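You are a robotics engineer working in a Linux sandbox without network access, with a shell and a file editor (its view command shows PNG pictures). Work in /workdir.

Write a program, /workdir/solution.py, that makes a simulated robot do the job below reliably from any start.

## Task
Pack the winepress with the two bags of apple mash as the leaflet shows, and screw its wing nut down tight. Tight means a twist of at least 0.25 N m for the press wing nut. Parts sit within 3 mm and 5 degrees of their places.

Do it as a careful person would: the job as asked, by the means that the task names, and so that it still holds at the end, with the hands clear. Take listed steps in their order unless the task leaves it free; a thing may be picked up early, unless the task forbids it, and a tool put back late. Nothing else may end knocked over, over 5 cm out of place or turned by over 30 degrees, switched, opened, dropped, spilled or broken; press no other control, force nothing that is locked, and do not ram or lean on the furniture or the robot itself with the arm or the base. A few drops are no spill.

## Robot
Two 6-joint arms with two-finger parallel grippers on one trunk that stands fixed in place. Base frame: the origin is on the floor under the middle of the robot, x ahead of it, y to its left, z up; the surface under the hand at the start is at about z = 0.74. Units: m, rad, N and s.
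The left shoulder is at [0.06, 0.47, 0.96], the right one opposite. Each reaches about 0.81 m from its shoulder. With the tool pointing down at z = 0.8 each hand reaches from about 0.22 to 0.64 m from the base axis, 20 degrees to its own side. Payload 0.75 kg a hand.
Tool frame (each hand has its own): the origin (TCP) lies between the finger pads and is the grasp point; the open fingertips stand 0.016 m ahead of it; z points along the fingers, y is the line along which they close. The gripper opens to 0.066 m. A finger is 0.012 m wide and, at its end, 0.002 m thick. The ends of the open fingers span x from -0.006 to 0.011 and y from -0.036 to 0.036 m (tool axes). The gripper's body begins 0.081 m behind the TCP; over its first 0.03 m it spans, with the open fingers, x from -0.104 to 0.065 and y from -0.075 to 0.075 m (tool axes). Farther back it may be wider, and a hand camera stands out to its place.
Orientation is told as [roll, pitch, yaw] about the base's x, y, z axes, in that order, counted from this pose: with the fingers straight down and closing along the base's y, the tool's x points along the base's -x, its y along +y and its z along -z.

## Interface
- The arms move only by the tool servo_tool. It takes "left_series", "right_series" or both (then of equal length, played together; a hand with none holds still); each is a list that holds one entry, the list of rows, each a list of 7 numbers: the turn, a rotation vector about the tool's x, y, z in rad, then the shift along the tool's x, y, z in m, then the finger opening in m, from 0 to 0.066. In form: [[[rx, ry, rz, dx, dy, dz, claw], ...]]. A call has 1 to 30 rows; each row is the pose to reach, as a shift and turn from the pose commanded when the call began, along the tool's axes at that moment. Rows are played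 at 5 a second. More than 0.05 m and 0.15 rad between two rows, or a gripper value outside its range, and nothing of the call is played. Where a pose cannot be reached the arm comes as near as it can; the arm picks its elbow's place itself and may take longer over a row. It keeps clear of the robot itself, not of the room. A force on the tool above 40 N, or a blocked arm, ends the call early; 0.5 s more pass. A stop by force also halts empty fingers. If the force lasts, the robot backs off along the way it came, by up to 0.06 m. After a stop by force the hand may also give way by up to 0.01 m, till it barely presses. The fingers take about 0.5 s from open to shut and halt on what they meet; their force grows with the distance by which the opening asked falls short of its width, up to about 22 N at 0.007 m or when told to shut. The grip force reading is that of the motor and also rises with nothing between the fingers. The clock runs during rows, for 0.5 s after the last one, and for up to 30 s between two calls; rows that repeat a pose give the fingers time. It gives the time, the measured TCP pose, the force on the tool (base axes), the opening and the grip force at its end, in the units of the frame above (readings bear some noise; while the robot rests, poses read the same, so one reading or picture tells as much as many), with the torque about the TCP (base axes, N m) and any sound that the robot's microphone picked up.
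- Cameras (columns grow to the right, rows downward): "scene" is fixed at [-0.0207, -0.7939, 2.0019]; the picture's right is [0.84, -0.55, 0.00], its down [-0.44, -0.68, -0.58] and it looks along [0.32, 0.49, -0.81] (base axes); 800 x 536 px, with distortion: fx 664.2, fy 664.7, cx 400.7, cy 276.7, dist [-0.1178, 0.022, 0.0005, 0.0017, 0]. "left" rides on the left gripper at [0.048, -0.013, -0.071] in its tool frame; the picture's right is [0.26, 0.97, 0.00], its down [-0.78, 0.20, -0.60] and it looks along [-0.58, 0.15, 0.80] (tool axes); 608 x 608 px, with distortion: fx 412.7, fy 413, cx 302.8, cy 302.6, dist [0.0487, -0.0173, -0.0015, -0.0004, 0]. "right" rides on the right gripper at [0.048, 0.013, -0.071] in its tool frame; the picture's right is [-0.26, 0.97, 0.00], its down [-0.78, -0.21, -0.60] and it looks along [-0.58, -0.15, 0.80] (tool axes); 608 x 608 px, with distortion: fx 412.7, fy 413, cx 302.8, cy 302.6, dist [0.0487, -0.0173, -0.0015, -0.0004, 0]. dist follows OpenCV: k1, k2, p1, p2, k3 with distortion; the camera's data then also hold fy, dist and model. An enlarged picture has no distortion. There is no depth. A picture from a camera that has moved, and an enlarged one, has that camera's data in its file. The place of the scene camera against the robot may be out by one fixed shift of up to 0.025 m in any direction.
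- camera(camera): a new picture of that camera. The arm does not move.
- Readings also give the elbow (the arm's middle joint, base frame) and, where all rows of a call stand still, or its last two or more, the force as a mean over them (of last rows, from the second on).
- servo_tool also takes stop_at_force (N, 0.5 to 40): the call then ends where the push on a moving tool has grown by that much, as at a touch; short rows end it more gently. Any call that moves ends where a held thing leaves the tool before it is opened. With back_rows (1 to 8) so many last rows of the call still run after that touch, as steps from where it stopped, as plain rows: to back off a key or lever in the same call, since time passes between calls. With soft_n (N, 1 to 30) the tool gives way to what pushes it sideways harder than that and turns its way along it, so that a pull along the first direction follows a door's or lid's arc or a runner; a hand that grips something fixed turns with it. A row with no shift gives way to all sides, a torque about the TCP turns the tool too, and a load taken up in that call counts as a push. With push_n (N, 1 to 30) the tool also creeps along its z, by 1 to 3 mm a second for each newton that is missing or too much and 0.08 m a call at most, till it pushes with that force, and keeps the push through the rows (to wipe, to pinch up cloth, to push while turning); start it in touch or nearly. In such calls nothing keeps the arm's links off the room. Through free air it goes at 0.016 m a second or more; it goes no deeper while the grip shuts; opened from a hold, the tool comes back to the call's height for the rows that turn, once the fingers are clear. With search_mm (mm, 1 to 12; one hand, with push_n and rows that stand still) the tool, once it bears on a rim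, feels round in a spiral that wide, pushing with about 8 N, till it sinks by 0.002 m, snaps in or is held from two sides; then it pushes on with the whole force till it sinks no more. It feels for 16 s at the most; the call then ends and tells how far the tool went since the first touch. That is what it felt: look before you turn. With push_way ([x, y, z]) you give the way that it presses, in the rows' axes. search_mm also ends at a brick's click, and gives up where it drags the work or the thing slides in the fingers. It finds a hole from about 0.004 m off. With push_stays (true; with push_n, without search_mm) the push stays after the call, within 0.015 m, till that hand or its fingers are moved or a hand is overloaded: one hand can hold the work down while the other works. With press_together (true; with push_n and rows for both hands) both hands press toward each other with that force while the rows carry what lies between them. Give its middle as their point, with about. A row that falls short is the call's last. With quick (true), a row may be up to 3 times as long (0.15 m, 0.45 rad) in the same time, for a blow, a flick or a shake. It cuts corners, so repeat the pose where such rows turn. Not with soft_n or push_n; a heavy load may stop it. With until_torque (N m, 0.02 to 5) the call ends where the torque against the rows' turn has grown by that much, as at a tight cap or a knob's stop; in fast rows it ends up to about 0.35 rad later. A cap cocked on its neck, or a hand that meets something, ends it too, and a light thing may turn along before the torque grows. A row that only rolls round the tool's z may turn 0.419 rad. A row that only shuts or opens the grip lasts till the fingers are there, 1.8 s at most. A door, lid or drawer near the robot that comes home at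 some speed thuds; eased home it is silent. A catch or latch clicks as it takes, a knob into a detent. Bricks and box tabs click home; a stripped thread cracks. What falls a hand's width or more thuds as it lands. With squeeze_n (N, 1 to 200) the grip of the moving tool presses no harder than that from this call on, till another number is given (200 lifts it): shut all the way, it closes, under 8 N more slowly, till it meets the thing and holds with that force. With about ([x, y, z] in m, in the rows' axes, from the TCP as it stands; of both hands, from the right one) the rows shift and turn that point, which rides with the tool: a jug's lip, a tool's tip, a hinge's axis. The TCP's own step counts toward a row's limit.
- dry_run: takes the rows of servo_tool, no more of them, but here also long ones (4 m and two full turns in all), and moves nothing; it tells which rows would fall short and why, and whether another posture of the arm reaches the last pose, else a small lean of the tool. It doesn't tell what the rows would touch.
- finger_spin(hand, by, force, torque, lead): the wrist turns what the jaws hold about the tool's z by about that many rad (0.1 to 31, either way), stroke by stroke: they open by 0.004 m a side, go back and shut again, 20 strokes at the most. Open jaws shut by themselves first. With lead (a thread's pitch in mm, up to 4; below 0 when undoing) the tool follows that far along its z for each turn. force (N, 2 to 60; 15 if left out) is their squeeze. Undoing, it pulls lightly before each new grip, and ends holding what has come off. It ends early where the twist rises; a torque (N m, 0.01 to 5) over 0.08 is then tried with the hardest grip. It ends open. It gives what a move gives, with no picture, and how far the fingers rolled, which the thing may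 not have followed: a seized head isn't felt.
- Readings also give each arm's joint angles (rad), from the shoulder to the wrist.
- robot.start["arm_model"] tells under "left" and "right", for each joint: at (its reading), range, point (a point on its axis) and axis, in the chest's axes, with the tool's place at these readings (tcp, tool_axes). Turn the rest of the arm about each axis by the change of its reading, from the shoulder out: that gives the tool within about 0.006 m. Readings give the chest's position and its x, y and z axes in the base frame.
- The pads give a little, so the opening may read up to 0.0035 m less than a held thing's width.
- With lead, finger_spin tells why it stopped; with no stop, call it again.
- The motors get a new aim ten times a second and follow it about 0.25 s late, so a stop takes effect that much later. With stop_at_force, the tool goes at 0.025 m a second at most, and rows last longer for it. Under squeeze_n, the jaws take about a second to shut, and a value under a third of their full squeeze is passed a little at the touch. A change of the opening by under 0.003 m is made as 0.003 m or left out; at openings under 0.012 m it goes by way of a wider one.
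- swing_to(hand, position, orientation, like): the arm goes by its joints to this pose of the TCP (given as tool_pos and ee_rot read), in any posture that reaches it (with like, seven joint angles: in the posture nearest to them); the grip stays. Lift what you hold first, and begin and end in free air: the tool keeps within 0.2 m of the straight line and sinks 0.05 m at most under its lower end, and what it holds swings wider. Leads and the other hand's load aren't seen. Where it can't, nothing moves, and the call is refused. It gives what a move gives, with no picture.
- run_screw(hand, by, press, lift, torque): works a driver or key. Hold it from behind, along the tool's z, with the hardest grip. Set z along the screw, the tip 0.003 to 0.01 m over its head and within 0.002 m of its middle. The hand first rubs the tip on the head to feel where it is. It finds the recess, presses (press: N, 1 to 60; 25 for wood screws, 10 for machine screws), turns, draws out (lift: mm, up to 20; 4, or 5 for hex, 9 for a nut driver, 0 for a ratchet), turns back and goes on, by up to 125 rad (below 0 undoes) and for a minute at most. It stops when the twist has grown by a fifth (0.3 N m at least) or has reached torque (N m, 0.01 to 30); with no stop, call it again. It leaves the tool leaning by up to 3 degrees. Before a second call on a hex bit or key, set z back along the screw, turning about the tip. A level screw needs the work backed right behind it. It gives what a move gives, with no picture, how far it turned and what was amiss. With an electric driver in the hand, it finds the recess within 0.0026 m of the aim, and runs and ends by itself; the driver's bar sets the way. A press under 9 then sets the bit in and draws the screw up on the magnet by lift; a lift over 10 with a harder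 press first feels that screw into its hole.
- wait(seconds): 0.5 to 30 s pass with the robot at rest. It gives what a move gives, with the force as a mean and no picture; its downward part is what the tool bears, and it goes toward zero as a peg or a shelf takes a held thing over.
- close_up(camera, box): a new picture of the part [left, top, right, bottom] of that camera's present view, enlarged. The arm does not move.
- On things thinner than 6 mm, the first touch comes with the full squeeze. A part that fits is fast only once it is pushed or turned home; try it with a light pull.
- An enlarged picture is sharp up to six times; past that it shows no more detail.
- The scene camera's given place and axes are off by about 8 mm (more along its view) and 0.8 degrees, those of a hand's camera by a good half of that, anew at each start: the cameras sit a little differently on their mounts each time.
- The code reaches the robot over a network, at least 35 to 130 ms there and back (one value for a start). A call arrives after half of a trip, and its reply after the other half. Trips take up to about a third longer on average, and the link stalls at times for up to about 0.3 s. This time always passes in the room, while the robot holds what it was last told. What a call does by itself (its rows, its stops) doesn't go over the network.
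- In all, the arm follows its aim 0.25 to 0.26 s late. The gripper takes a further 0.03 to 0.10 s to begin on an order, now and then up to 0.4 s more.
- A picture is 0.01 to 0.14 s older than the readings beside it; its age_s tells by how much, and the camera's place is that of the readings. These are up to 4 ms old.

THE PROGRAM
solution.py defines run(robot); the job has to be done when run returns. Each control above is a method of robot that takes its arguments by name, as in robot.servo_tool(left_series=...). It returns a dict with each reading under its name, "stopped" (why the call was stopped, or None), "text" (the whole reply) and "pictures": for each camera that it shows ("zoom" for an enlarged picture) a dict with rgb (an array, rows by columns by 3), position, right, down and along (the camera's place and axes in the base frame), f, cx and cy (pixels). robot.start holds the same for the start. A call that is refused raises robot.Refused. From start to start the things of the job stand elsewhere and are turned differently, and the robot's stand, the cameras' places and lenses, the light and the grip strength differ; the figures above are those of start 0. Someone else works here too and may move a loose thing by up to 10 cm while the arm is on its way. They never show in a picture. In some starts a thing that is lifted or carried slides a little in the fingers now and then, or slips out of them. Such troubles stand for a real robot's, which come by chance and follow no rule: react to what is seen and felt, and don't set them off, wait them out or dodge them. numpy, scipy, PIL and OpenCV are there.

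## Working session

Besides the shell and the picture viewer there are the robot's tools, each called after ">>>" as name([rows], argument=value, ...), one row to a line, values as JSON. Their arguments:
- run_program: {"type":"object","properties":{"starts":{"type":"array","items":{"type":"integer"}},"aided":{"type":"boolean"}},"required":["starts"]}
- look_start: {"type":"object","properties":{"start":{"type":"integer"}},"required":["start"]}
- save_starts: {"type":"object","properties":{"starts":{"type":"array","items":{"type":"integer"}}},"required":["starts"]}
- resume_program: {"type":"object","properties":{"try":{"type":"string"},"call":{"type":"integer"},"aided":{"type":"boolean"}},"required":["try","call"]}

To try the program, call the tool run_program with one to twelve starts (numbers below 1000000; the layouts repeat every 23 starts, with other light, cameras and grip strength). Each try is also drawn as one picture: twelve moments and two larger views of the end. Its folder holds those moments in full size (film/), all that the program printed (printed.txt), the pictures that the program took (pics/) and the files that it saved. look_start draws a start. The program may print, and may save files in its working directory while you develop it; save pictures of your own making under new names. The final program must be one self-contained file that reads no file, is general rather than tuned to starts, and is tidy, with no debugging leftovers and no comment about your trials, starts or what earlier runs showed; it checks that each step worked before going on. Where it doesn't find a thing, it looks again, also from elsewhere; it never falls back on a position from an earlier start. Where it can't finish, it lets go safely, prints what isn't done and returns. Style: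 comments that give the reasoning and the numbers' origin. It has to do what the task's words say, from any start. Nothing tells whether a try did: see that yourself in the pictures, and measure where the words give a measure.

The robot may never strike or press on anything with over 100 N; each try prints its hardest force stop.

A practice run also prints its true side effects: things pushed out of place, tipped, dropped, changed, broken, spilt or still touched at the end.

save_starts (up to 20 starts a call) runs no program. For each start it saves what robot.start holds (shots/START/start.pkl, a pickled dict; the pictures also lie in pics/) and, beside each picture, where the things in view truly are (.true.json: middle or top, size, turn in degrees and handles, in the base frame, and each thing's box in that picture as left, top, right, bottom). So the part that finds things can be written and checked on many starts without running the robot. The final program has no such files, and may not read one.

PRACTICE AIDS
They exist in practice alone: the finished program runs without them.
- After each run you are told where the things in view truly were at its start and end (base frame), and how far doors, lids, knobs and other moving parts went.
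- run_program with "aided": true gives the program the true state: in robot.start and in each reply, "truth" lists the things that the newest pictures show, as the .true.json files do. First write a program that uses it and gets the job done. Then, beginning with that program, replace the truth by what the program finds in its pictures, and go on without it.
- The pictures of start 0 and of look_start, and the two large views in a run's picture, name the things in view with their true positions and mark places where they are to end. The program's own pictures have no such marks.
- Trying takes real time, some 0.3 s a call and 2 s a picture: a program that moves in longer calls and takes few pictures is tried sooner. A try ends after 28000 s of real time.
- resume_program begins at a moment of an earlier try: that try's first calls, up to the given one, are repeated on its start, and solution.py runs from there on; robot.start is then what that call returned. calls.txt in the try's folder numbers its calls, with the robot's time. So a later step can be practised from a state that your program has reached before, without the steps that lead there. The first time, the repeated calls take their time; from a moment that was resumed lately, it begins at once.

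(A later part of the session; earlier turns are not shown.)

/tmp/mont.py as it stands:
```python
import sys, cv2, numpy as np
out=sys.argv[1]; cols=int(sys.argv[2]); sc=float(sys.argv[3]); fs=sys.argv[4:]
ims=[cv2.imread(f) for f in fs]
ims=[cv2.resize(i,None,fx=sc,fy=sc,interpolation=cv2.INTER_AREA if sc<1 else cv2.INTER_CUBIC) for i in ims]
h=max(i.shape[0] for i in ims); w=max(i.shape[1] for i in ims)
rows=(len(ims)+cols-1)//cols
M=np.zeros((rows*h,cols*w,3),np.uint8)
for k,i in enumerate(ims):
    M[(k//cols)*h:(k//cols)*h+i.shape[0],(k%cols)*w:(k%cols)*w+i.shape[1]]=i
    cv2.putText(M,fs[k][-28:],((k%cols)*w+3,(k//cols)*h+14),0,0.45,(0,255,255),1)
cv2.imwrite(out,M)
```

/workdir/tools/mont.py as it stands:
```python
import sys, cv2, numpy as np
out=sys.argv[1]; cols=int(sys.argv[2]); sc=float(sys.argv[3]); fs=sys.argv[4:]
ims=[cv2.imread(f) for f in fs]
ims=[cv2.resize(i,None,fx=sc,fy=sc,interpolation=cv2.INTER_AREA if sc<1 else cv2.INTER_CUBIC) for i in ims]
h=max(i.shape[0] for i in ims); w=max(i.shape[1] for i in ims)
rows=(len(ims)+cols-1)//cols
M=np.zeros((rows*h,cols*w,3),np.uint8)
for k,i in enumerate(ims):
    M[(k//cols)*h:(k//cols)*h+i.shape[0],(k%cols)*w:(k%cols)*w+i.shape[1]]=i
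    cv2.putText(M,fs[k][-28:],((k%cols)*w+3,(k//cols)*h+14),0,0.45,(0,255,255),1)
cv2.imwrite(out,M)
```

```bash
cd /workdir && python3 tools/mont.py v/a.png 3 0.8 runs/021_start104/f0201.jpg runs/021_start104/f0202.jpg runs/021_start104/f0207.jpg runs/021_start104/f0214.jpg runs/021_start104/f0216.jpg runs/021_start104/f0238.jpg; cat src/40_fit.py
```

```text
# ---------------------------------------------------------------- fitting models to pictures

class Node:
    """A pose that pictures can correct. `guess` and `spread` (three shifts in m, three turns in rad)
    say what is known beforehand; without a spread it is held fixed. The spread counts in the
    room's axes, or in `frame` where one is given."""

    def __init__(self, at, spread=None):
        self.expect(at, spread)

    def expect(self, at, spread=None, frame=None):
        self.pose, self.guess, self.spread = at.copy(), at.copy(), spread
        if spread is not None:
            local = inv(pose(at[:3, 3]) if frame is None else frame) @ at
            self.root = np.kron(np.eye(2), local[:3, :3])
            self.root[:3, 3:] = np.cross(local[:3, 3], local[:3, :3].T).T
            self.root /= np.array(spread)[:, None]


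class Body(Node):
    """A shape at a pose. `rough` is how far the real surface departs from the model; a body
    without it only hides what lies behind it."""

    def __init__(self, shape, at, spread=None, rough=None):
        super().__init__(at, spread)
        self.shape, self.rough = shape, rough


def offset(shape, a, b):
    """The farthest that any corner of a shape at one pose is from where another would have it."""
    return norm(apply(a, shape.corners) - apply(b, shape.corners)).max()


def trace(bodies, origin, rays):
    """What each ray meets first: distance, body (-1: the table or the room), piece, colour, normal."""
    with np.errstate(divide="ignore"):
        depth = np.where(rays[:, 2] < -0.02, (TABLE - origin[2]) / rays[:, 2], 9.0)
    body, piece = np.full(len(rays), -1), np.zeros(len(rays), int)
    colour, normal = np.where(depth < 9, GREEN, OTHER), np.tile(UP, (len(rays), 1))
    for index, b in enumerate(bodies):
        to = apply(b.pose, b.shape.middle) - origin
        near = np.flatnonzero((rays @ to) ** 2 > to @ to - b.shape.radius ** 2)
        if len(near):
            d, p, n = b.shape.cast(apply(inv(b.pose), origin), rays[near] @ b.pose[:3, :3])
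            hit = d < depth[near]
            near = near[hit]
            depth[near], body[near], piece[near] = d[hit], index, p[hit]
            colour[near], normal[near] = b.shape.colour[p[hit]], n[hit] @ b.pose[:3, :3].T
    return depth, body, piece, colour, normal


class Lines:
    """Short search lines across the edges of the bodies that one view should show, each with
    the best few places at which the picture has such an edge."""

    def __init__(self, view, bodies, reach, spacing=7.0):
        self.view, self.bodies, self.reach = view, bodies, reach
        found = [self.sample(i, b, spacing) for i, b in enumerate(bodies) if b.rough]
        self.body, self.edge, self.share, self.point, self.pixel, self.normal, self.range, piece = (
            np.concatenate(column) for column in zip(*found))
        origin = view.camera.pose[:3, 3]
        a, b = (trace(bodies, origin, view.rays(self.pixel + side * self.normal)) for side in (-1.2, 1.2))
        # An edge shows if its own piece lies on one side of it, nothing hides the other side,
        # and the two sides differ in colour, slope or distance.
        slack = 1.5 * MM + 6 * self.range / view.focal
        own = [(s[1] == self.body) & (s[2] == piece) & (abs(s[0] - self.range) < 2 * slack) for s in (a, b)]
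        free = np.minimum(a[0], b[0]) > self.range - slack
        differ = (a[3] != b[3]) | ((a[4] * b[4]).sum(1) < 0.85) | (abs(a[0] - b[0]) > 2 * slack)
        folds = (a[3] == CLOTH) & (b[3] == CLOTH)
        keep = (own[0] | own[1]) & free & differ & ~folds
        for name in ("body", "edge", "share", "point", "pixel", "normal", "range"):
            setattr(self, name, getattr(self, name)[keep])
        self.colours = np.c_[a[3], b[3]][keep]
        rough = np.array([body.rough or 0 for body in bodies])
        self.noise = np.hypot(0.6, rough[self.body] * view.focal / self.range)
        self.offset, self.score = self.search(int(reach))

    def sample(self, index, body, spacing):
        shape, view = body.shape, self.view
        to_camera = inv(view.camera.pose) @ body.pose
        eye = inv(to_camera)[:3, 3]
        front = (shape.planes[:, :3] @ eye > shape.planes[:, 3])[shape.sides]
        crease = np.prod(shape.planes[shape.sides, :3], axis=1).sum(1) < 0.85
        ends = apply(to_camera, shape.corners)[shape.edges]
        edge = np.flatnonzero(((front[:, 0] != front[:, 1]) | (front.all(1) & crease))
                              & (ends[:, :, 2].min(1) > 0.02))
        span = np.diff(view.flatten(ends[edge]), axis=1)[:, 0]
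        count = np.minimum(np.floor(norm(span) / spacing + 0.7), 150).astype(int)
        which = np.repeat(np.arange(len(edge)), count)
        share = (np.arange(len(which)) - (np.cumsum(count) - count)[which] + 0.5) / count[which]
        edge, tips = edge[which], shape.corners[shape.edges[edge[which]]]
        point = tips[:, 0] + share[:, None] * (tips[:, 1] - tips[:, 0])
        seen = apply(to_camera, point)
        pixel = view.flatten(seen)
        columns = (np.full(len(edge), index), edge, share, point, pixel,
                   unit(span[which, ::-1] * (1, -1)), norm(seen), shape.owner[edge])
        return [column[view.inside(pixel, 5)] for column in columns]

    def search(self, reach, keep=4):
        if not len(self.pixel):
            return np.zeros((0, keep)), np.zeros((0, keep))
        along = np.arange(-reach - 4, reach + 5)
        grid = (self.pixel[:, None] + along[:, None] * self.normal[:, None]).astype(np.float32)
        aside = (1.5 * self.normal[:, None, ::-1] * (1, -1)).astype(np.float32)
        rgb = sum(cv2.remap(self.view.rgb, grid + k * aside, None, cv2.INTER_LINEAR,
                            borderMode=cv2.BORDER_REPLICATE) for k in (-1, 0, 1)) / 3
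        chance = colour_chances(rgb) @ ALIKE ** 2
        rows = np.arange(len(rgb))
        a, b = (chance[rows, :, self.colours[:, k]] for k in (0, 1))
        # Behind a body there may be anything, so the table's side need only differ from the body.
        loose = np.isin(self.colours, (GREEN, OTHER))
        a, b = (np.where(loose[:, k, None], np.maximum(x, 0.5 * (1 - y)), x)
                for k, x, y in ((0, a, b), (1, b, a)))
        before, after = (ndimage.uniform_filter1d(x, 2, axis=1) for x in (a, b))
        fits = np.sqrt(np.maximum(before[:, 2:-6] * after[:, 7:-1], 0))
        slope = norm(rgb[:, 2:] - rgb[:, :-2])
        left, mid, right = slope[:, 2:-4], slope[:, 3:-3], slope[:, 4:-2]
        contrast = mid / (rgb[:, 4:-4].mean(2) + 40)
        score = contrast ** 2 / (contrast ** 2 + 0.15 ** 2) * (fits + 0.02)
        score *= (mid >= left) & (mid > right)
        score *= np.where(self.colours[:, :1] == self.colours[:, 1:], 0.5, 1.0)
        offset = along[4:-4] + 0.5 * (right - left) / np.maximum(2 * mid - left - right, 1e-6)
        best = np.argsort(-score, axis=1)[:, :keep]
        return offset[rows[:, None], best], score[rows[:, None], best]

    def measure(self, blur):
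        """Per line: the miss in pixels, its weight, and its slopes against camera and body."""
        view = self.view
        frames = np.array([inv(view.camera.pose) @ b.pose for b in self.bodies])[self.body]
        seen = np.einsum("nij,nj->ni", frames[:, :3, :3], self.point) + frames[:, :3, 3]
        now = ((view.flatten(seen) - self.pixel) * self.normal).sum(1)
        width = np.hypot(blur, 1.5 * self.noise)
        miss = self.offset - now[:, None]
        chance = self.score * np.exp(-0.5 * (miss / width[:, None]) ** 2)
        total = chance.sum(1)
        self.match = total / (total + 0.08)
        self.miss = (chance * miss).sum(1) / (total + 1e-12)
        pull = np.c_[self.normal, -(self.normal * seen[:, :2]).sum(1) / seen[:, 2]] * view.focal / seen[:, 2:]
        in_body = np.einsum("ni,nij->nj", pull, frames[:, :3, :3])
        # Neighbouring lines share their errors, so about six of them count as one.
        weight = self.match / (6 * (self.noise ** 2 + 0.25 * blur ** 2))
        return (self.miss, weight, np.c_[-pull, np.cross(pull, seen)],
                np.c_[in_body, np.cross(self.point, in_body)])


def fit(views, bodies, reaches=(12, 5)):
    """Correct the free cameras and bodies together so that the models' edges lie on the pictures'.
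    Each round searches `reach` mm to both sides and narrows its choice step by step."""
    nodes = [n for n in dict.fromkeys([v.camera for v in views] + bodies) if n.spread is not None]
    slot = {n: slice(6 * k, 6 * k + 6) for k, n in enumerate(nodes)}
    for reach in reaches:
        every = [Lines(v, bodies + v.hiders, max(reach * v.gain, 3)) for v in views]
        for share in np.geomspace(1 / 2, 1 / 8, 6):
            hessian, gradient = np.zeros((6 * len(nodes),) * 2), np.zeros(6 * len(nodes))
            for lines in every:
                miss, weight, by_camera, by_body = lines.measure(max(share * lines.reach, 0.6))
                slopes = np.zeros((len(miss), 6 * len(nodes)))
                if lines.view.camera in slot:
                    slopes[:, slot[lines.view.camera]] = by_camera
                for index, body in enumerate(lines.bodies):
                    if body in slot:
                        slopes[lines.body == index, slot[body]] = by_body[lines.body == index]
                hessian += slopes.T @ (slopes * weight[:, None])
                gradient += slopes.T @ (weight * miss)
            for n in nodes:
                n.information = hessian[slot[n], slot[n]].copy()
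                hessian[slot[n], slot[n]] += n.root.T @ n.root
                gradient[slot[n]] += n.root.T @ n.root @ step_of(inv(n.pose) @ n.guess)
            cov = np.linalg.inv(hessian) if nodes else None
            for n in nodes:
                n.pose, n.cov = n.pose @ step(cov[slot[n]] @ gradient), cov[slot[n], slot[n]]
    for lines in every:
        lines.measure(max(0.4 * lines.view.gain, 0.8))
    return every


def support(every, *bodies):
    """How many lines should show these bodies, and the share of them that found their edge."""
    match = np.concatenate([lines.match[np.isin(lines.body, [k for k, b in enumerate(lines.bodies) if b in bodies])]
                            for lines in every])
    return len(match), (match > 0.5).mean() if len(match) else 0.0


def align(view, bodies, angle, roll):
    """Turn the camera by up to `angle` (and `roll` about its axis) to where the colours of the
    picture best match those of the bodies: a start for fit() that needs no nearby edges."""
    stride = 6
    grid = view.grid(stride)
    small = cv2.blur(view.rgb, (3, 3))[::stride, ::stride]
    chance = colour_chances(small) @ ALIKE
    hidden = trace(view.hiders, view.camera.pose[:3, 3], view.rays(grid.reshape(-1, 2)))[1] >= 0
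    chance[hidden.reshape(small.shape[:2])] = 0.4
    chance = np.pad(cv2.GaussianBlur(chance, (0, 0), 0.7), ((1, 1), (1, 1), (0, 0)), constant_values=0.4)
    for scale in (1.0, 0.3):
        rays = view.rays(grid.reshape(-1, 2))
        _, body, _, colour, _ = trace(bodies, view.camera.pose[:3, 3], rays)
        near = ndimage.binary_dilation((body >= 0).reshape(small.shape[:2]), iterations=2).ravel()
        use = np.flatnonzero(near & (colour != OTHER))
        if not len(use):
            return
        use = use[::1 + len(use) // 1200]
        local = (rays[use] @ view.camera.pose[:3, :3]).astype(np.float32)
        tilts = np.linspace(-1, 1, 13) * angle * scale
        turns = np.stack(np.meshgrid(tilts, tilts, np.linspace(-1, 1, 5) * roll * scale), -1).reshape(-1, 3)
        cell = view.flatten(local @ Rotation.from_rotvec(turns).as_matrix().astype(np.float32)) / stride
        u, v = (np.clip(cell[..., k] + 1.5, 0, chance.shape[1 - k] - 1).astype(int) for k in (0, 1))
        best = chance[v, u, colour[use]].mean(1).argmax()
        view.camera.pose = view.camera.pose @ pose(rot=turn(turns[best]))
```

View /workdir/v/a.png

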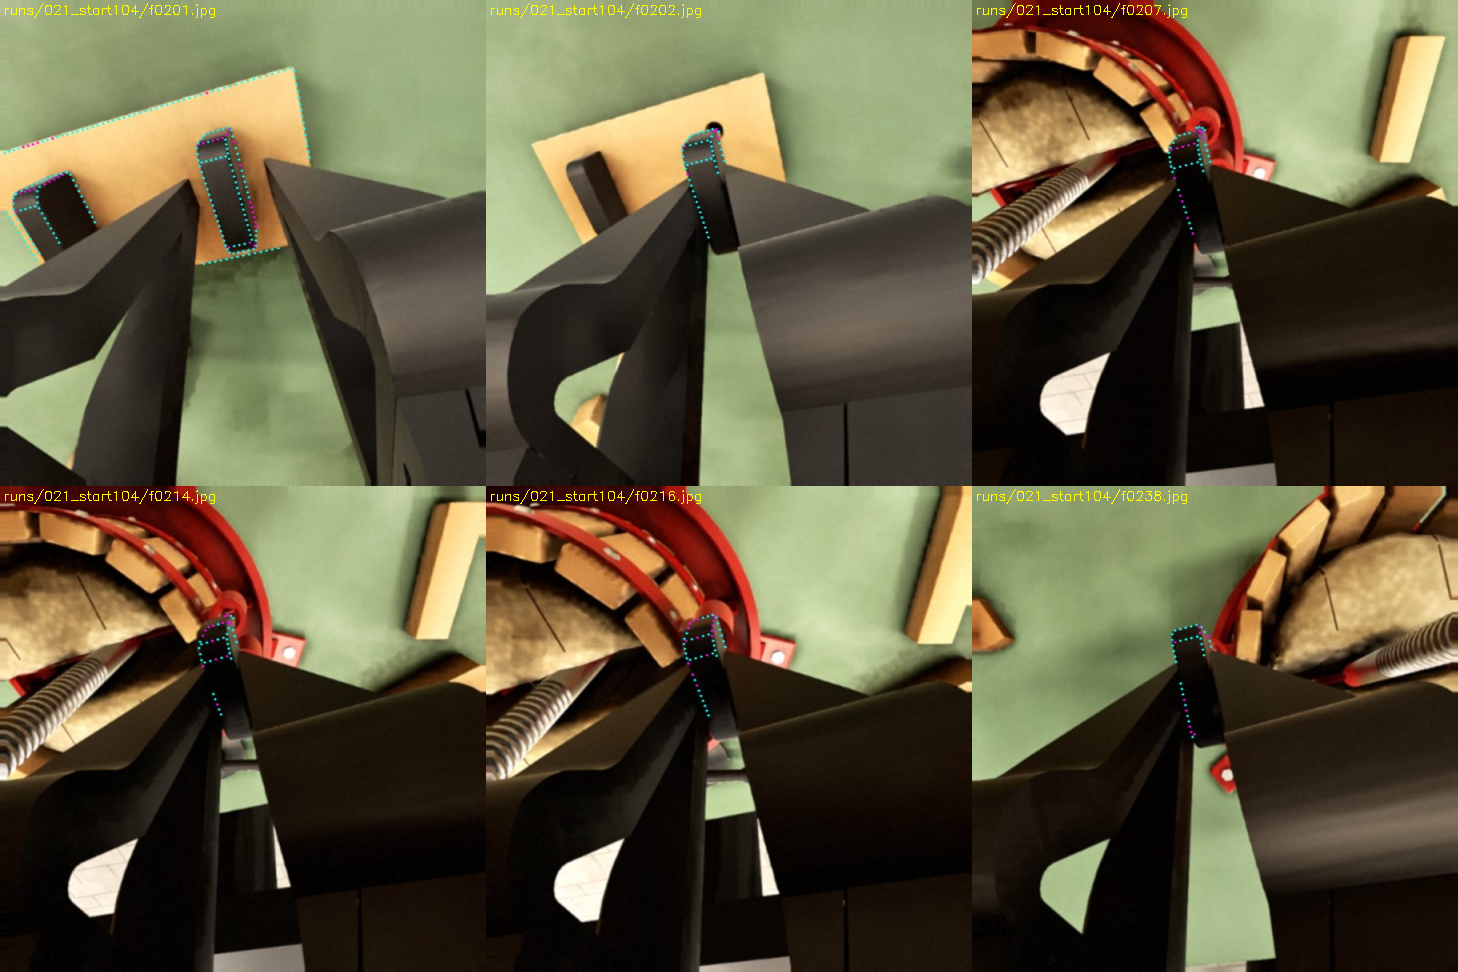

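```bash
cd /workdir && cat dev/util.py | head -60; cat dev/off.py; cat dev/acc.py | head -40; cat dev/rel.py | head -50
```

```text
KIND={'apple mash bag':BAG,'basket half':BASKET,'locking pin':PIN,'press board':BOARD,'press block':BLOCK,'press wing nut':NUT,'pin holder':HOLDER}
OFF={BAG:31,BASKET:35.5,BOARD:28.5}
HALF={BAG:.034,BASKET:.045,BOARD:.015,PIN:.022,BLOCK:.011,NUT:.017,HOLDER:.015}
def true_pose(t):
    k=KIND[t['name']]; c=t['centre']; T=flat(c[0],c[1],c[2]-HALF[k] if t.get('tilt') else t['foot_top_z'][0],t['yaw']*DEG)
    if k in OFF: T=T@flat(yaw=np.pi/2)@flat(x=-OFF[k]*MM)
    if k is PIN: T=T@flat(z=0.024,yaw=np.pi/2)
    return k,T
def draw(lines,scale=1):
    im=cv2.resize(lines.view.rgb[...,::-1].clip(0,255).astype(np.uint8),None,fx=scale,fy=scale,interpolation=cv2.INTER_CUBIC)
    if not len(lines.body): return im
    fr=np.array([b.pose for b in lines.bodies])[lines.body]
    px=lines.view.project(np.einsum('nij,nj->ni',fr[:,:3,:3],lines.point)+fr[:,:3,3])
    m=getattr(lines,'match',np.ones(len(px)))
    for p,w in zip(px,m): cv2.circle(im,tuple(int(x) for x in np.round(((p+.5)*scale-.5)*16)),16,(255,255,0) if w>.5 else (255,0,255),-1,cv2.LINE_AA,4)
    return im
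def tile(ims,cols):
    h=max(i.shape[0] for i in ims); w=max(i.shape[1] for i in ims)
    M=np.zeros(((len(ims)+cols-1)//cols*h,cols*w,3),np.uint8)
    for k,i in enumerate(ims): M[k//cols*h:k//cols*h+i.shape[0],k%cols*w:k%cols*w+i.shape[1]]=i
    return M
def rpy(a): return Rotation.from_euler('xyz',a).as_matrix()@np.diag([-1.,1,-1])
def start_of(s):
    st=pickle.load(open(f'/workdir/shots/{s}/start.pkl','rb')); T={}
    for f in glob.glob(f'/workdir/shots/{s}/pics/*.true.json'):
        d=json.load(open(f))
        for t in (d if isinstance(d,list) else d['things']): T[(t['name'],tuple(t['centre']))]=t
    return st,list(T.values())
def colour_features(rgb):
    logs = np.log(rgb + 8.0)
    return np.stack([logs[..., 0] - logs[..., 1], logs[..., 1] - logs[..., 2], logs.mean(-1)], -1).astype(np.float32)
PAINT=np.array([(60,160,60),(0,0,255),(0,220,255),(20,70,140),(255,230,200),(0,0,0),(255,255,255),(255,0,255)],np.float32)
def paint(v): return (colour_chances(v.rgb)@PAINT).astype(np.uint8)
def load_pic(path):
    p=json.load(open(path[:-4]+'.json')); p['rgb']=cv2.imread(path)[...,::-1].copy(); return p
# offline: load src + hook, restore a checkpoint
import os,sys,glob,time
os.environ['OPENBLAS_NUM_THREADS']='1'
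os.makedirs('/tmp/off_start0',exist_ok=True); os.chdir('/tmp/off_start0')
for f in sorted(glob.glob('/workdir/src/*.py'))+['/workdir/dev/hook.py']: exec(compile(open(f).read(),f,'exec'))
class _Fake:
    start={}; Refused=Exception
def load(run,call): return restore(glob.glob('/workdir/runs/%s*/state_%d.pkl'%(run,call))[0],_Fake())
def desc(kind,k):
    g=kind.grasps[k]; return 'site%s z%s x%s'%((apply(g,PAD)/MM).round(),g[:3,2].round(2),g[:3,0].round(1))
# per put: estimated and true deviation at the last guide, after pressing home and after release
import re,sys,glob,numpy as np
num=lambda s:[float(x) for x in re.findall(r'-?\d+\.?\d*',s)]
rows={}
for d in sorted(sum((glob.glob('/workdir/runs/'+p+'*') for p in sys.argv[1:] if p!='-v'),[])):
    g=l=None
    for line in open(d+'/log.txt'):
        if 'PICK' in line: lean=re.search(r'lean (\d+)',line)[1]; arm='l' if ' left ' in line else 'r'
        if ' guided' in line: g=re.findall(r'<([^>]*)>',line)
        if ' load f' in line: l=line
        m=re.search(r'PUT f\d+ (\D+) (True|False) \d+ \S+ <([^>]*)> TRUE <([^>]*)>',line)
        if m and g and len(g)==2 and '(' in l:
            ge,gt,pe,pt=num(g[0]),num(g[1]),num(m[3]),num(m[4]); le=num(re.search(r'err \(([^)]*)\)',l)[1]); g=None
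            rows.setdefault(m[1],[]).append([ge[0],ge[1],ge[5],gt[0],gt[1],gt[2],gt[3],pe[0],pe[1],pe[5],pt[0],pt[1],pt[3]])
            if '-v' in sys.argv: print(d[-8:],m[1][:3],arm,lean,np.array(rows[m[1]][-1]))
np.set_printoptions(precision=1,suppress=True,linewidth=200,sign=' ',floatmode='fixed')
print('             guide est x y yaw | guide true x y z yaw | move on release x y yaw | inspect error x y yaw | final true x y yaw')
for k,r in rows.items():
    r=np.array(r); T=np.c_[r[:,:7],r[:,10:13]-r[:,[3,4,6]],r[:,7:10]-r[:,10:13],r[:,10:13]]
    for name,v in (('mean',T.mean(0)),('sd',T.std(0))): print('%-4s%3d %-4s'%(k[:3],len(r),name),v[:3],v[3:7],v[7:10],v[10:13],v[13:],'max %.1f'%np.hypot(r[:,10],r[:,11]).max() if name=='sd' else '')
# estimate at the seat before release, against the truth before and after release and the inspection
exec(open('/workdir/dev/off.py').read())
KK={k.name:k for k in KINDS}; rows={}
for d in sum((sorted(glob.glob('/workdir/runs/%s*'%r)) for r in sys.argv[1:] if r!='-v'),[]):
    s=int(d.split('start')[-1]); V,_=pickle.load(open(d+'/views.pkl','rb'))
    W=V[0]['press']@inv(flat(*_PP[s%23],TABLE)); steps=leaflet_steps(V[0]['press'])
    for a,b,c in zip(V,V[1:],V[3:]):
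        if a['load'] and not b['load'] and len(a['things'])==len(b['things'])==len(c['things']):
            i=[t[3] for t in a['things']].index(True); k=KK[a['load']]; est=b['things'][i][1]
            if not b['things'][i][2]: continue
            p=min((p for st in steps for p in st if p.kind is k),key=lambda p:norm(apply(est,k.shape.middle)-apply(p.target(p.nearest_turn(est)),k.shape.middle))); T=p.target(p.nearest_turn(est))
            def tr(v):
                cs=[W@true_pose(t)[1] for t in v['truth'] if KIND.get(t['name']) is k.shape]; return min(cs,key=lambda P:norm(apply(P,k.shape.middle)-apply(T,k.shape.middle)))
            def dv(P,pt=k.shape.middle): return np.r_[(apply(inv(T)@P,pt)-pt)[:2]/MM,wrap(yaw_of(inv(T)@P),k.period)/DEG]
            foot=k.shape.middle*(1,1,0)
            try: r=np.r_[dv(est),dv(est,foot)[:2],dv(tr(a)),dv(tr(b)),dv(c['things'][i][1])]
            except ValueError: continue
            if abs(r).max()<8: rows.setdefault(k.name,[]).append(r)
            if '-v' in sys.argv: print(d[-8:],k.name[:3],r.round(1))
np.set_printoptions(precision=1,suppress=True,linewidth=200,sign=' ',floatmode='fixed')
print('rms:   est at seat | true before | true after-before | inspect-est(middle) | inspect-est(foot) | true after-est(foot)')
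for k,r in rows.items():
    r=np.array(r); f=lambda x:np.sqrt((x**2).mean(0))
    print('%-4s%3d'%(k[:3],len(r)),f(r[:,:3]),f(r[:,5:8]),f(r[:,8:11]-r[:,5:8]),f(r[:,11:14]-r[:,:3]),f(r[:,11:13]-r[:,3:5]),f(r[:,8:10]-r[:,3:5]))
```

```bash
cd /workdir && cat src/50_arm.py src/35_view.py
```

```text
# ---------------------------------------------------------------- the arms

# Link lengths, the upper arm's kink and the joints' ranges (less a margin), from robot.start["arm_model"].
# The wrist's pitch is kept from straight, where its two rolls could not be told apart.
UPPER, FORE, HAND, KINK = 0.30594, 0.3, 0.2, 0.1974
LOWEST = np.array([-2.9, -1.7, 0.62, -2.6, 0.22, -2.98])
HIGHEST = np.array([2.9, 1.17, 2.95, 2.6, 2.12, 2.98])
RESERVE = np.array([[0.15, 0.1, 0.2, 0.3, 0.15, 0.05], [0.15, 0.04, 0.04, 0.3, 0.04, 0.05]])
WIDE_OPEN = 0.066
EMPTY = 3 * MM                      # shut fingers that read less hold nothing
COUNT = 0.00153                     # one step of a joint's encoder, rad
STIFFNESS = np.array([100, 300, 220, 30, 60, 30])       # N m / rad, roughly, from leaning on a stop


class Trouble(Exception):
    """A step did not work out; the caller may try it again."""


def forward(q):
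    """Elbow, wrist and tool pose, counted from the shoulder, for joint angles [..., 6]."""
    waist = about(2, q[..., 0])
    elbow = UPPER * (waist @ about(1, q[..., 1] + KINK))[..., 2]
    fore = waist @ about(1, q[..., 1] + q[..., 2])
    wrist = elbow + FORE * fore[..., 2]
    rot = fore @ about(2, q[..., 3]) @ about(1, q[..., 4]) @ about(2, q[..., 5])
    return elbow, wrist, pose(wrist + HAND * rot[..., 2], rot)


def inverse(tool):
    """The joint angles for tool poses; a pose out of reach gives a straight elbow."""
    x, y, z = np.moveaxis(tool[..., :3, 3] - HAND * tool[..., :3, 2], -1, 0)
    bend = np.arccos(np.clip((x * x + y * y + z * z - UPPER ** 2 - FORE ** 2) / (2 * UPPER * FORE), -1, 1))
    waist = np.arctan2(y, x)
    lean = np.arctan2(np.hypot(x, y), z) - np.arctan2(FORE * np.sin(bend), UPPER + FORE * np.cos(bend))
    m = about(1, -lean - bend) @ about(2, -waist) @ tool[..., :3, :3]
    return np.stack([waist, lean - KINK, bend + KINK, np.arctan2(m[..., 1, 2], m[..., 0, 2]),
                     np.arccos(np.clip(m[..., 2, 2], -1, 1)), np.arctan2(m[..., 2, 1], -m[..., 2, 0])], -1)


def jacobian(q):
    """How the TCP shifts with each joint."""
    tools = forward(q + np.vstack([np.zeros(6), 1e-5 * np.eye(6)]))[2]
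    return (tools[1:, :3, 3] - tools[0, :3, 3]).T / 1e-5


def reachable(q, reserve=0.0):
    """`reserve` is the share of RESERVE that may be drawn on."""
    return ((q > LOWEST - reserve * RESERVE[0]) & (q < HIGHEST + reserve * RESERVE[1])).all(-1)


def strides(q):
    """The steps between postures, each as a share of what one row may move."""
    tool = forward(q)[2]
    cosine = ((tool[1:, :3, :3] * tool[:-1, :3, :3]).sum((1, 2)) - 1) / 2
    return np.maximum(norm(np.diff(tool[:, :3, 3], axis=0)) / 0.05, np.arccos(np.clip(cosine, -1, 1)) / 0.15)


def between(path, spacing):
    """The path through joint space, filled in so that no joint steps farther than `spacing`."""
    legs = [np.linspace(a, b, int(abs(b - a).max() / spacing) + 2)[1:] for a, b in zip(path, path[1:])]
    return np.vstack([path[:1], *legs])


class Arm:
    """One arm: where its tool truly is for a reading, and how to get it to a pose despite friction.
    Joint angles are kept as read, mirrored for the left arm so that one model serves both."""

    def __init__(self, robot, name):
        self.robot, self.name, self.side = robot, name, 1 if name == "left" else -1
        self.mirror = np.array([-self.side, 1, 1, -self.side, 1, -self.side])
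        self.shoulder = pose((0.06, 0.47 * self.side, 0.96))
        self.parked = np.array([-1.7 * self.side, -0.4, 1.97, 0, 1.57, 0])     # over the plinth, out of all pictures' way
        self.read(robot.start)
        stated = Rotation.from_euler("xyz", robot.start[name + "_ee_rot"]).as_matrix() @ np.diag([-1, 1, -1])
        self.given_mount = inv(pose(robot.start[name + "_tool_pos"], stated)) @ stated_pose(robot.start["pictures"][name])
        # What the readings get wrong: six joint offsets, the pose of the base, that of the camera.
        self.errors, self.sightings = np.zeros(18), []
        self.fix = np.eye(4)                # what the latest picture adds to that, good only nearby
        self.opening, self.load, self.grip = WIDE_OPEN, None, np.eye(4)
        self.goal, self.way, self.learnt = self.q.copy(), np.zeros(6), np.zeros((2, 6))
        self.palm, self.sent = palm_shape(self.side), None

    def read(self, reply):
        self.q = np.array(reply[self.name + "_joint angles"])[[0, 1, 3, 4, 5, 6]] * self.mirror
        self.width, self.force = reply[self.name + "_width"], np.array(reply[self.name + "_wrist_force"])

    # -- the calibrated model

    @property
    def base(self):
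        return self.fix @ self.shoulder @ step(self.errors[6:12])

    @property
    def mount(self):
        return self.given_mount @ step(self.errors[12:])

    def tool(self, q=None):
        return self.base @ forward((self.q if q is None else q) + self.errors[:6])[2]

    def joints(self, tool):
        return inverse(inv(self.base) @ tool) - self.errors[:6]

    def calibrate(self):
        """Fit the errors to the sightings: (reading, camera pose, information), where a sighting
        without a reading is that of the camera against its own fingers."""
        spread = np.r_[[0.05] * 6, 0.03, 0.03, 0.004, 0.006, 0.006, 0.03, [0.007] * 3, [0.012] * 3]
        floor = np.diag(np.r_[[0.5 * MM] * 3, [0.1 * DEG] * 3] ** 2)
        roots = [np.linalg.inv(np.linalg.cholesky(np.linalg.inv(information + np.eye(6)) + floor))
                 for _, _, information in self.sightings]

        def misses(e):
            base, mount = self.shoulder @ step(e[6:12]), self.given_mount @ step(e[12:])
            rows = [root @ step_of(inv(seen) @ (mount if q is None else base @ forward(q + e[:6])[2] @ mount))
                    for (q, seen, _), root in zip(self.sightings, roots)]
            return np.concatenate(rows + [e / spread])

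        self.errors = least_squares(misses, self.errors, x_scale=spread, loss="soft_l1", f_scale=2.0).x
        self.fix = np.eye(4)
        return norm(misses(self.errors)[:-18].reshape(-1, 6))

    def fingers(self, frame, shapes=FAT_FINGERS, rough=None, width=None):
        return [Body(shapes[side], frame @ flat(y=side * (width or self.width) / 2), rough=rough) for side in (1, -1)]

    def bodies(self, q=None, width=None):
        """The arm as the other one has to reckon with it, and as it may stand in a camera's way."""
        q = self.q if q is None else q
        tool, (elbow, wrist, _) = self.tool(q), forward(q + self.errors[:6])
        chain = [*apply(self.base, [(0, 0, -0.2), (0, 0, 0), elbow, wrist]), apply(tool, (0, 0, -0.15))]
        parts = self.fingers(tool, width=width) + [Body(self.palm, tool)]
        for a, b in zip(chain, chain[1:]):
            axis = unit(b - a)
            across = unit(np.cross(axis, (0.6, 0.8, 0.01)))
            parts.append(Body(limb_shape(round(norm(b - a), 2)), pose(a, np.c_[across, np.cross(axis, across), axis])))
        return parts

    # -- moving

    def lead(self, q, way):
        """How far the command has to run ahead of joints that move the given way (-1 or 1 each).
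        Sag and friction were measured by stepping the joints to and fro; at the shoulder both
        grow with the weight's moment. What a move shows beyond that is kept in `learnt`."""
        elbow, wrist, _ = forward(q)
        moment = 6.7 * UPPER * np.sin(q[1] + KINK) + 10.9 * np.hypot(*wrist[:2])
        sag = np.array([0, 0.002 + 0.0032 * moment, 0.0055, 0, 0, 0])
        friction = np.array([0.003, 0.005 + 0.0011 * moment, 0.008, 0.003, 0.004, 0.003])
        return way * friction - sag + self.learnt[(way > 0).astype(int), np.arange(6)]

    def anchor(self):
        """Rows count from the commanded pose, which is not told at the start or after a stop.
        A swing to where the arm already is makes it known."""
        self.goal, self.way = self.q.copy(), np.zeros(6)
        self.learnt[:] = 0
        aim = self.q + self.lead(self.q, self.way)
        self.sent = self.shoulder @ forward(aim)[2]
        angles = Rotation.from_matrix(self.sent[:3, :3] @ np.diag([-1, 1, -1])).as_euler("xyz")
        try:
            self.read(self.robot.swing_to(hand=self.name, position=self.sent[:3, 3].tolist(), orientation=angles.tolist(),
                                          like=np.insert(aim * self.mirror, 2, 0).tolist()))
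            self.anchored = True
        except self.robot.Refused:
            self.anchored = False

    def play(self, tools, **options):
        """Send commanded poses as rows. Returns why the robot stopped, if it did."""
        for first in range(0, len(tools), 30):
            rows = [np.r_[np.roll(step_of(inv(self.sent) @ t), 3), self.opening].tolist() for t in tools[first:first + 30]]
            try:
                reply = self.robot.servo_tool(**{self.name + "_series": [rows]}, **options)
            except self.robot.Refused as refusal:
                return str(refusal)
            self.read(reply)
            self.sent = tools[first:first + 30][-1]
            if reply["stopped"]:
                self.goal, self.way, self.anchored = self.q.copy(), np.zeros(6), False
                self.sent = self.shoulder @ forward(self.q)[2]
                return reply["stopped"]
        return None

    def follow(self, path, pace=0.8, free=True, **options):
        """Run through joint waypoints, easing in and out. `pace` is a share of the top speed; a
        move that is not `free` may end in touch, so its end says nothing about friction."""
        fine = between(np.vstack([self.goal, path]), 0.02)
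        run = np.r_[0, np.cumsum(strides(fine) + 1e-9)]
        count = int(run[-1] / pace + 2 * min(run[-1] / pace, 1)) + 1
        speeds = np.minimum(np.minimum(np.arange(count) + 1, count - np.arange(count)), 3)
        stations = np.stack([np.interp(np.cumsum(speeds) / speeds.sum() * run[-1], run, joint) for joint in fine.T], 1)
        aims, turned_at, before = [inverse(inv(self.shoulder) @ self.sent)], self.q.copy(), self.q
        self.learnt *= np.exp(-run[-1] / 20)
        for q in stations:
            going = abs(q - turned_at) > 0.6 * COUNT
            self.way, turned_at = np.where(going, np.sign(q - turned_at), self.way), np.where(going, q, turned_at)
            aim = q + self.lead(q, self.way)
            aims += list(np.linspace(aims[-1], aim, int(strides(np.array([aims[-1], aim]))[0] / 0.92) + 2)[1:])
        stopped = self.play(self.shoulder @ forward(np.array(aims[1:] + aims[-1:]))[2], **options)
        if stopped:
            raise Trouble(f"the {self.name} arm was stopped: {stopped}")
        self.goal = stations[-1]
        short = self.goal - self.q
        if free:
            moved, row = abs(self.q - before) > 1.5 * COUNT, (self.way > 0).astype(int)
            self.learnt[row, np.arange(6)] += np.clip(short, -0.01, 0.01)
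            self.learnt[1 - row, np.arange(6)] += 0.5 * moved * np.clip(short, -0.01, 0.01)
            self.learnt = np.clip(self.learnt, -0.025, 0.025)
            if abs(short).max() > 0.08:
                raise Trouble(f"the {self.name} arm fell short of its goal")

    def line(self, end, start=None):
        """Joint waypoints for a straight move of the tool, or None if it can't be made."""
        start = self.tool(self.goal) if start is None else start
        shift, swing = end[:3, 3] - start[:3, 3], turn_of(end[:3, :3] @ start[:3, :3].T)
        shares = np.linspace(0, 1, int(max(norm(shift) / 0.01, norm(swing) / 0.05)) + 2)[:, None]
        path = self.joints(pose(start[:3, 3] + shares * shift, Rotation.from_rotvec(shares * swing).as_matrix() @ start[:3, :3]))
        return path if reachable(path, 1).all() and abs(np.diff(path, axis=0)).max() < 0.5 else None

    def slide_to(self, end, pace=0.3, within=None, free=True):
        """Move the tool straight to a pose and, if asked, creep on till it reads `within` of it."""
        path = self.line(end)
        if path is None:
            raise Trouble(f"the {self.name} arm can't reach there")
        self.follow(path[1:], pace, free)
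        for _ in range(4 if within else 0):
            miss = step_of(inv(end) @ self.tool())
            if norm(miss[:3]) + 0.04 * norm(miss[3:]) < within:
                break
            self.follow(path[-1:], pace)

    def set_fingers(self, opening, **options):
        self.opening = float(np.clip(opening, 0, WIDE_OPEN))
        self.play(np.array([self.sent] * 3), **options)


# ---------------------------------------------------------------- pictures

def colour_table():
    """The chance of each colour class for every RGB value, in steps of 4. Each class has its
    usual log(R/G) and log(G/B), and how common it is, at five levels of log brightness."""
    levels = (3.0, 4.0, 4.7, 5.3, 5.55)
    palette = {GREEN: ((-.17, -.17, -.17, -.10, -.06), (.33, .32, .27, .19, .13), (.1, .6, 2., 2., 1.), 0.75),
               RED: ((1.85, 1.5, 1.05, .65, .6), (.15, .28, .21, .10, .10), (2., 2., 2., .3, .0), 3.0),
               WOOD: ((.50, .39, .31, .14, .04), (.80, .68, .53, .34, .15), (.3, .7, 1., 1.5, 1.5), 1.1),
               BROWN: ((.68, .52, .42, .26, .18), (.85, .69, .57, .44, .35), (.3, 1., 1.2, .4, .1), 1.1),
               CLOTH: ((.18, .14, .11, .08, .03), (.45, .36, .29, .19, .06), (.0, .1, .7, 1.5, 1.5), 1.0),
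               PAPER: ((.08, .08, .07, .05, .01), (.08, .08, .08, .05, .01), (.0, .0, .3, 1.2, 1.2), 1.0),
               BLACK: ((.10, .08, .05, .04, .02), (.13, .09, .05, .02, .01), (1.5, 1.5, .7, .1, .1), 1.0)}
    logs = np.log(np.indices((64, 64, 64), np.float32) * 4 + 9.5)
    bright = logs.mean(0)
    spread = np.interp(bright, levels, (0.16, 0.09, 0.065, 0.05, 0.04))
    density = np.full((64, 64, 64, OTHER + 1), 2e-3, np.float32)
    for colour, (red, yellow, common, wider) in palette.items():
        red, yellow, common = (np.interp(bright, levels, row) for row in (red, yellow, common))
        miss = ((logs[0] - logs[1] - red) / wider) ** 2 + ((logs[1] - logs[2] - yellow) / 1.25) ** 2
        density[..., colour] += common * np.exp(-0.5 * miss / spread ** 2)
    return density / density.sum(-1, keepdims=True)


COLOURS = colour_table()
# Pale wood, brown wood, cloth and paper shade into one another, and black iron shines white in
# places. So a pixel of one class (row) counts in part for another (column).
ALIKE = np.eye(OTHER + 1, dtype=np.float32)
ALIKE[WOOD, BROWN] = ALIKE[BROWN, WOOD] = 0.7
ALIKE[WOOD, CLOTH] = ALIKE[CLOTH, WOOD] = ALIKE[CLOTH, PAPER] = ALIKE[PAPER, CLOTH] = 0.6
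ALIKE[PAPER, BLACK] = ALIKE[PAPER, WOOD] = ALIKE[BLACK, PAPER] = 0.4


def colour_chances(rgb):
    index = rgb.astype(np.uint8) >> 2
    return COLOURS[index[..., 0], index[..., 1], index[..., 2]]


class View:
    """One picture, freed of lens distortion, and the camera that took it."""

    def __init__(self, picture, camera):
        self.focal, self.centre = picture["f"], np.array([picture["cx"], picture["cy"]])
        self.camera, self.gain = camera, 1.0        # gain: pixels to a millimetre where it matters
        self.blockers, self.riders = [], []         # parts of the robot in the room, and on the camera
        rgb = np.asarray(picture["rgb"], np.uint8)
        self.size = np.array(rgb.shape[1::-1])
        if picture.get("dist") is not None:
            lens, plain = (np.array([[self.focal, 0, self.centre[0]], [0, fy, self.centre[1]], [0, 0, 1]])
                           for fy in (picture.get("fy", self.focal), self.focal))
            maps = cv2.initUndistortRectifyMap(lens, np.array(picture["dist"], float), None, plain,
                                               tuple(self.size), cv2.CV_32FC1)
            rgb = cv2.remap(rgb, *maps, cv2.INTER_CUBIC, borderMode=cv2.BORDER_REPLICATE)
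        self.rgb = cv2.GaussianBlur(rgb.astype(np.float32), (0, 0), 0.7)

    @property
    def hiders(self):
        return self.blockers + [Body(b.shape, self.camera.pose @ b.pose) for b in self.riders]

    def flatten(self, seen):
        return seen[..., :2] / np.maximum(seen[..., 2:], 1e-3) * self.focal + self.centre

    def project(self, points):
        return self.flatten(apply(inv(self.camera.pose), points))

    def rays(self, pixels):
        plane = (np.asarray(pixels, float) - self.centre) / self.focal
        return unit(np.concatenate([plane, np.ones_like(plane[..., :1])], -1)) @ self.camera.pose[:3, :3].T

    def on_level(self, pixels, height):
        origin, rays = self.camera.pose[:3, 3], self.rays(pixels)
        return origin + rays * (height - origin[2]) / np.minimum(rays[..., 2:], -1e-3)

    def grid(self, stride):
        return np.stack(np.meshgrid(*(np.arange(0, n, stride) for n in self.size)), -1)

    def inside(self, pixels, margin=0):
        return ((pixels >= margin) & (pixels <= self.size - 1 - margin)).all(-1)


def stated_pose(picture):
    return pose(picture["position"], square([picture[k] for k in ("right", "down", "along")]))


def stitched(whole, tiles, camera):
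    """One view at twice the size, with enlarged pictures of the same camera pasted in."""
    view = View(whole, camera)
    view.rgb = cv2.resize(view.rgb, None, fx=2, fy=2, interpolation=cv2.INTER_LINEAR)
    view.focal, view.centre, view.size = 2 * view.focal, 2 * view.centre + 0.5, 2 * view.size
    for tile in (View(picture, camera) for picture in tiles):
        scale = view.focal / tile.focal
        cv2.warpAffine(tile.rgb, np.c_[scale * np.eye(2), view.centre - scale * tile.centre], tuple(view.size),
                       view.rgb, borderMode=cv2.BORDER_TRANSPARENT)
    return view
```

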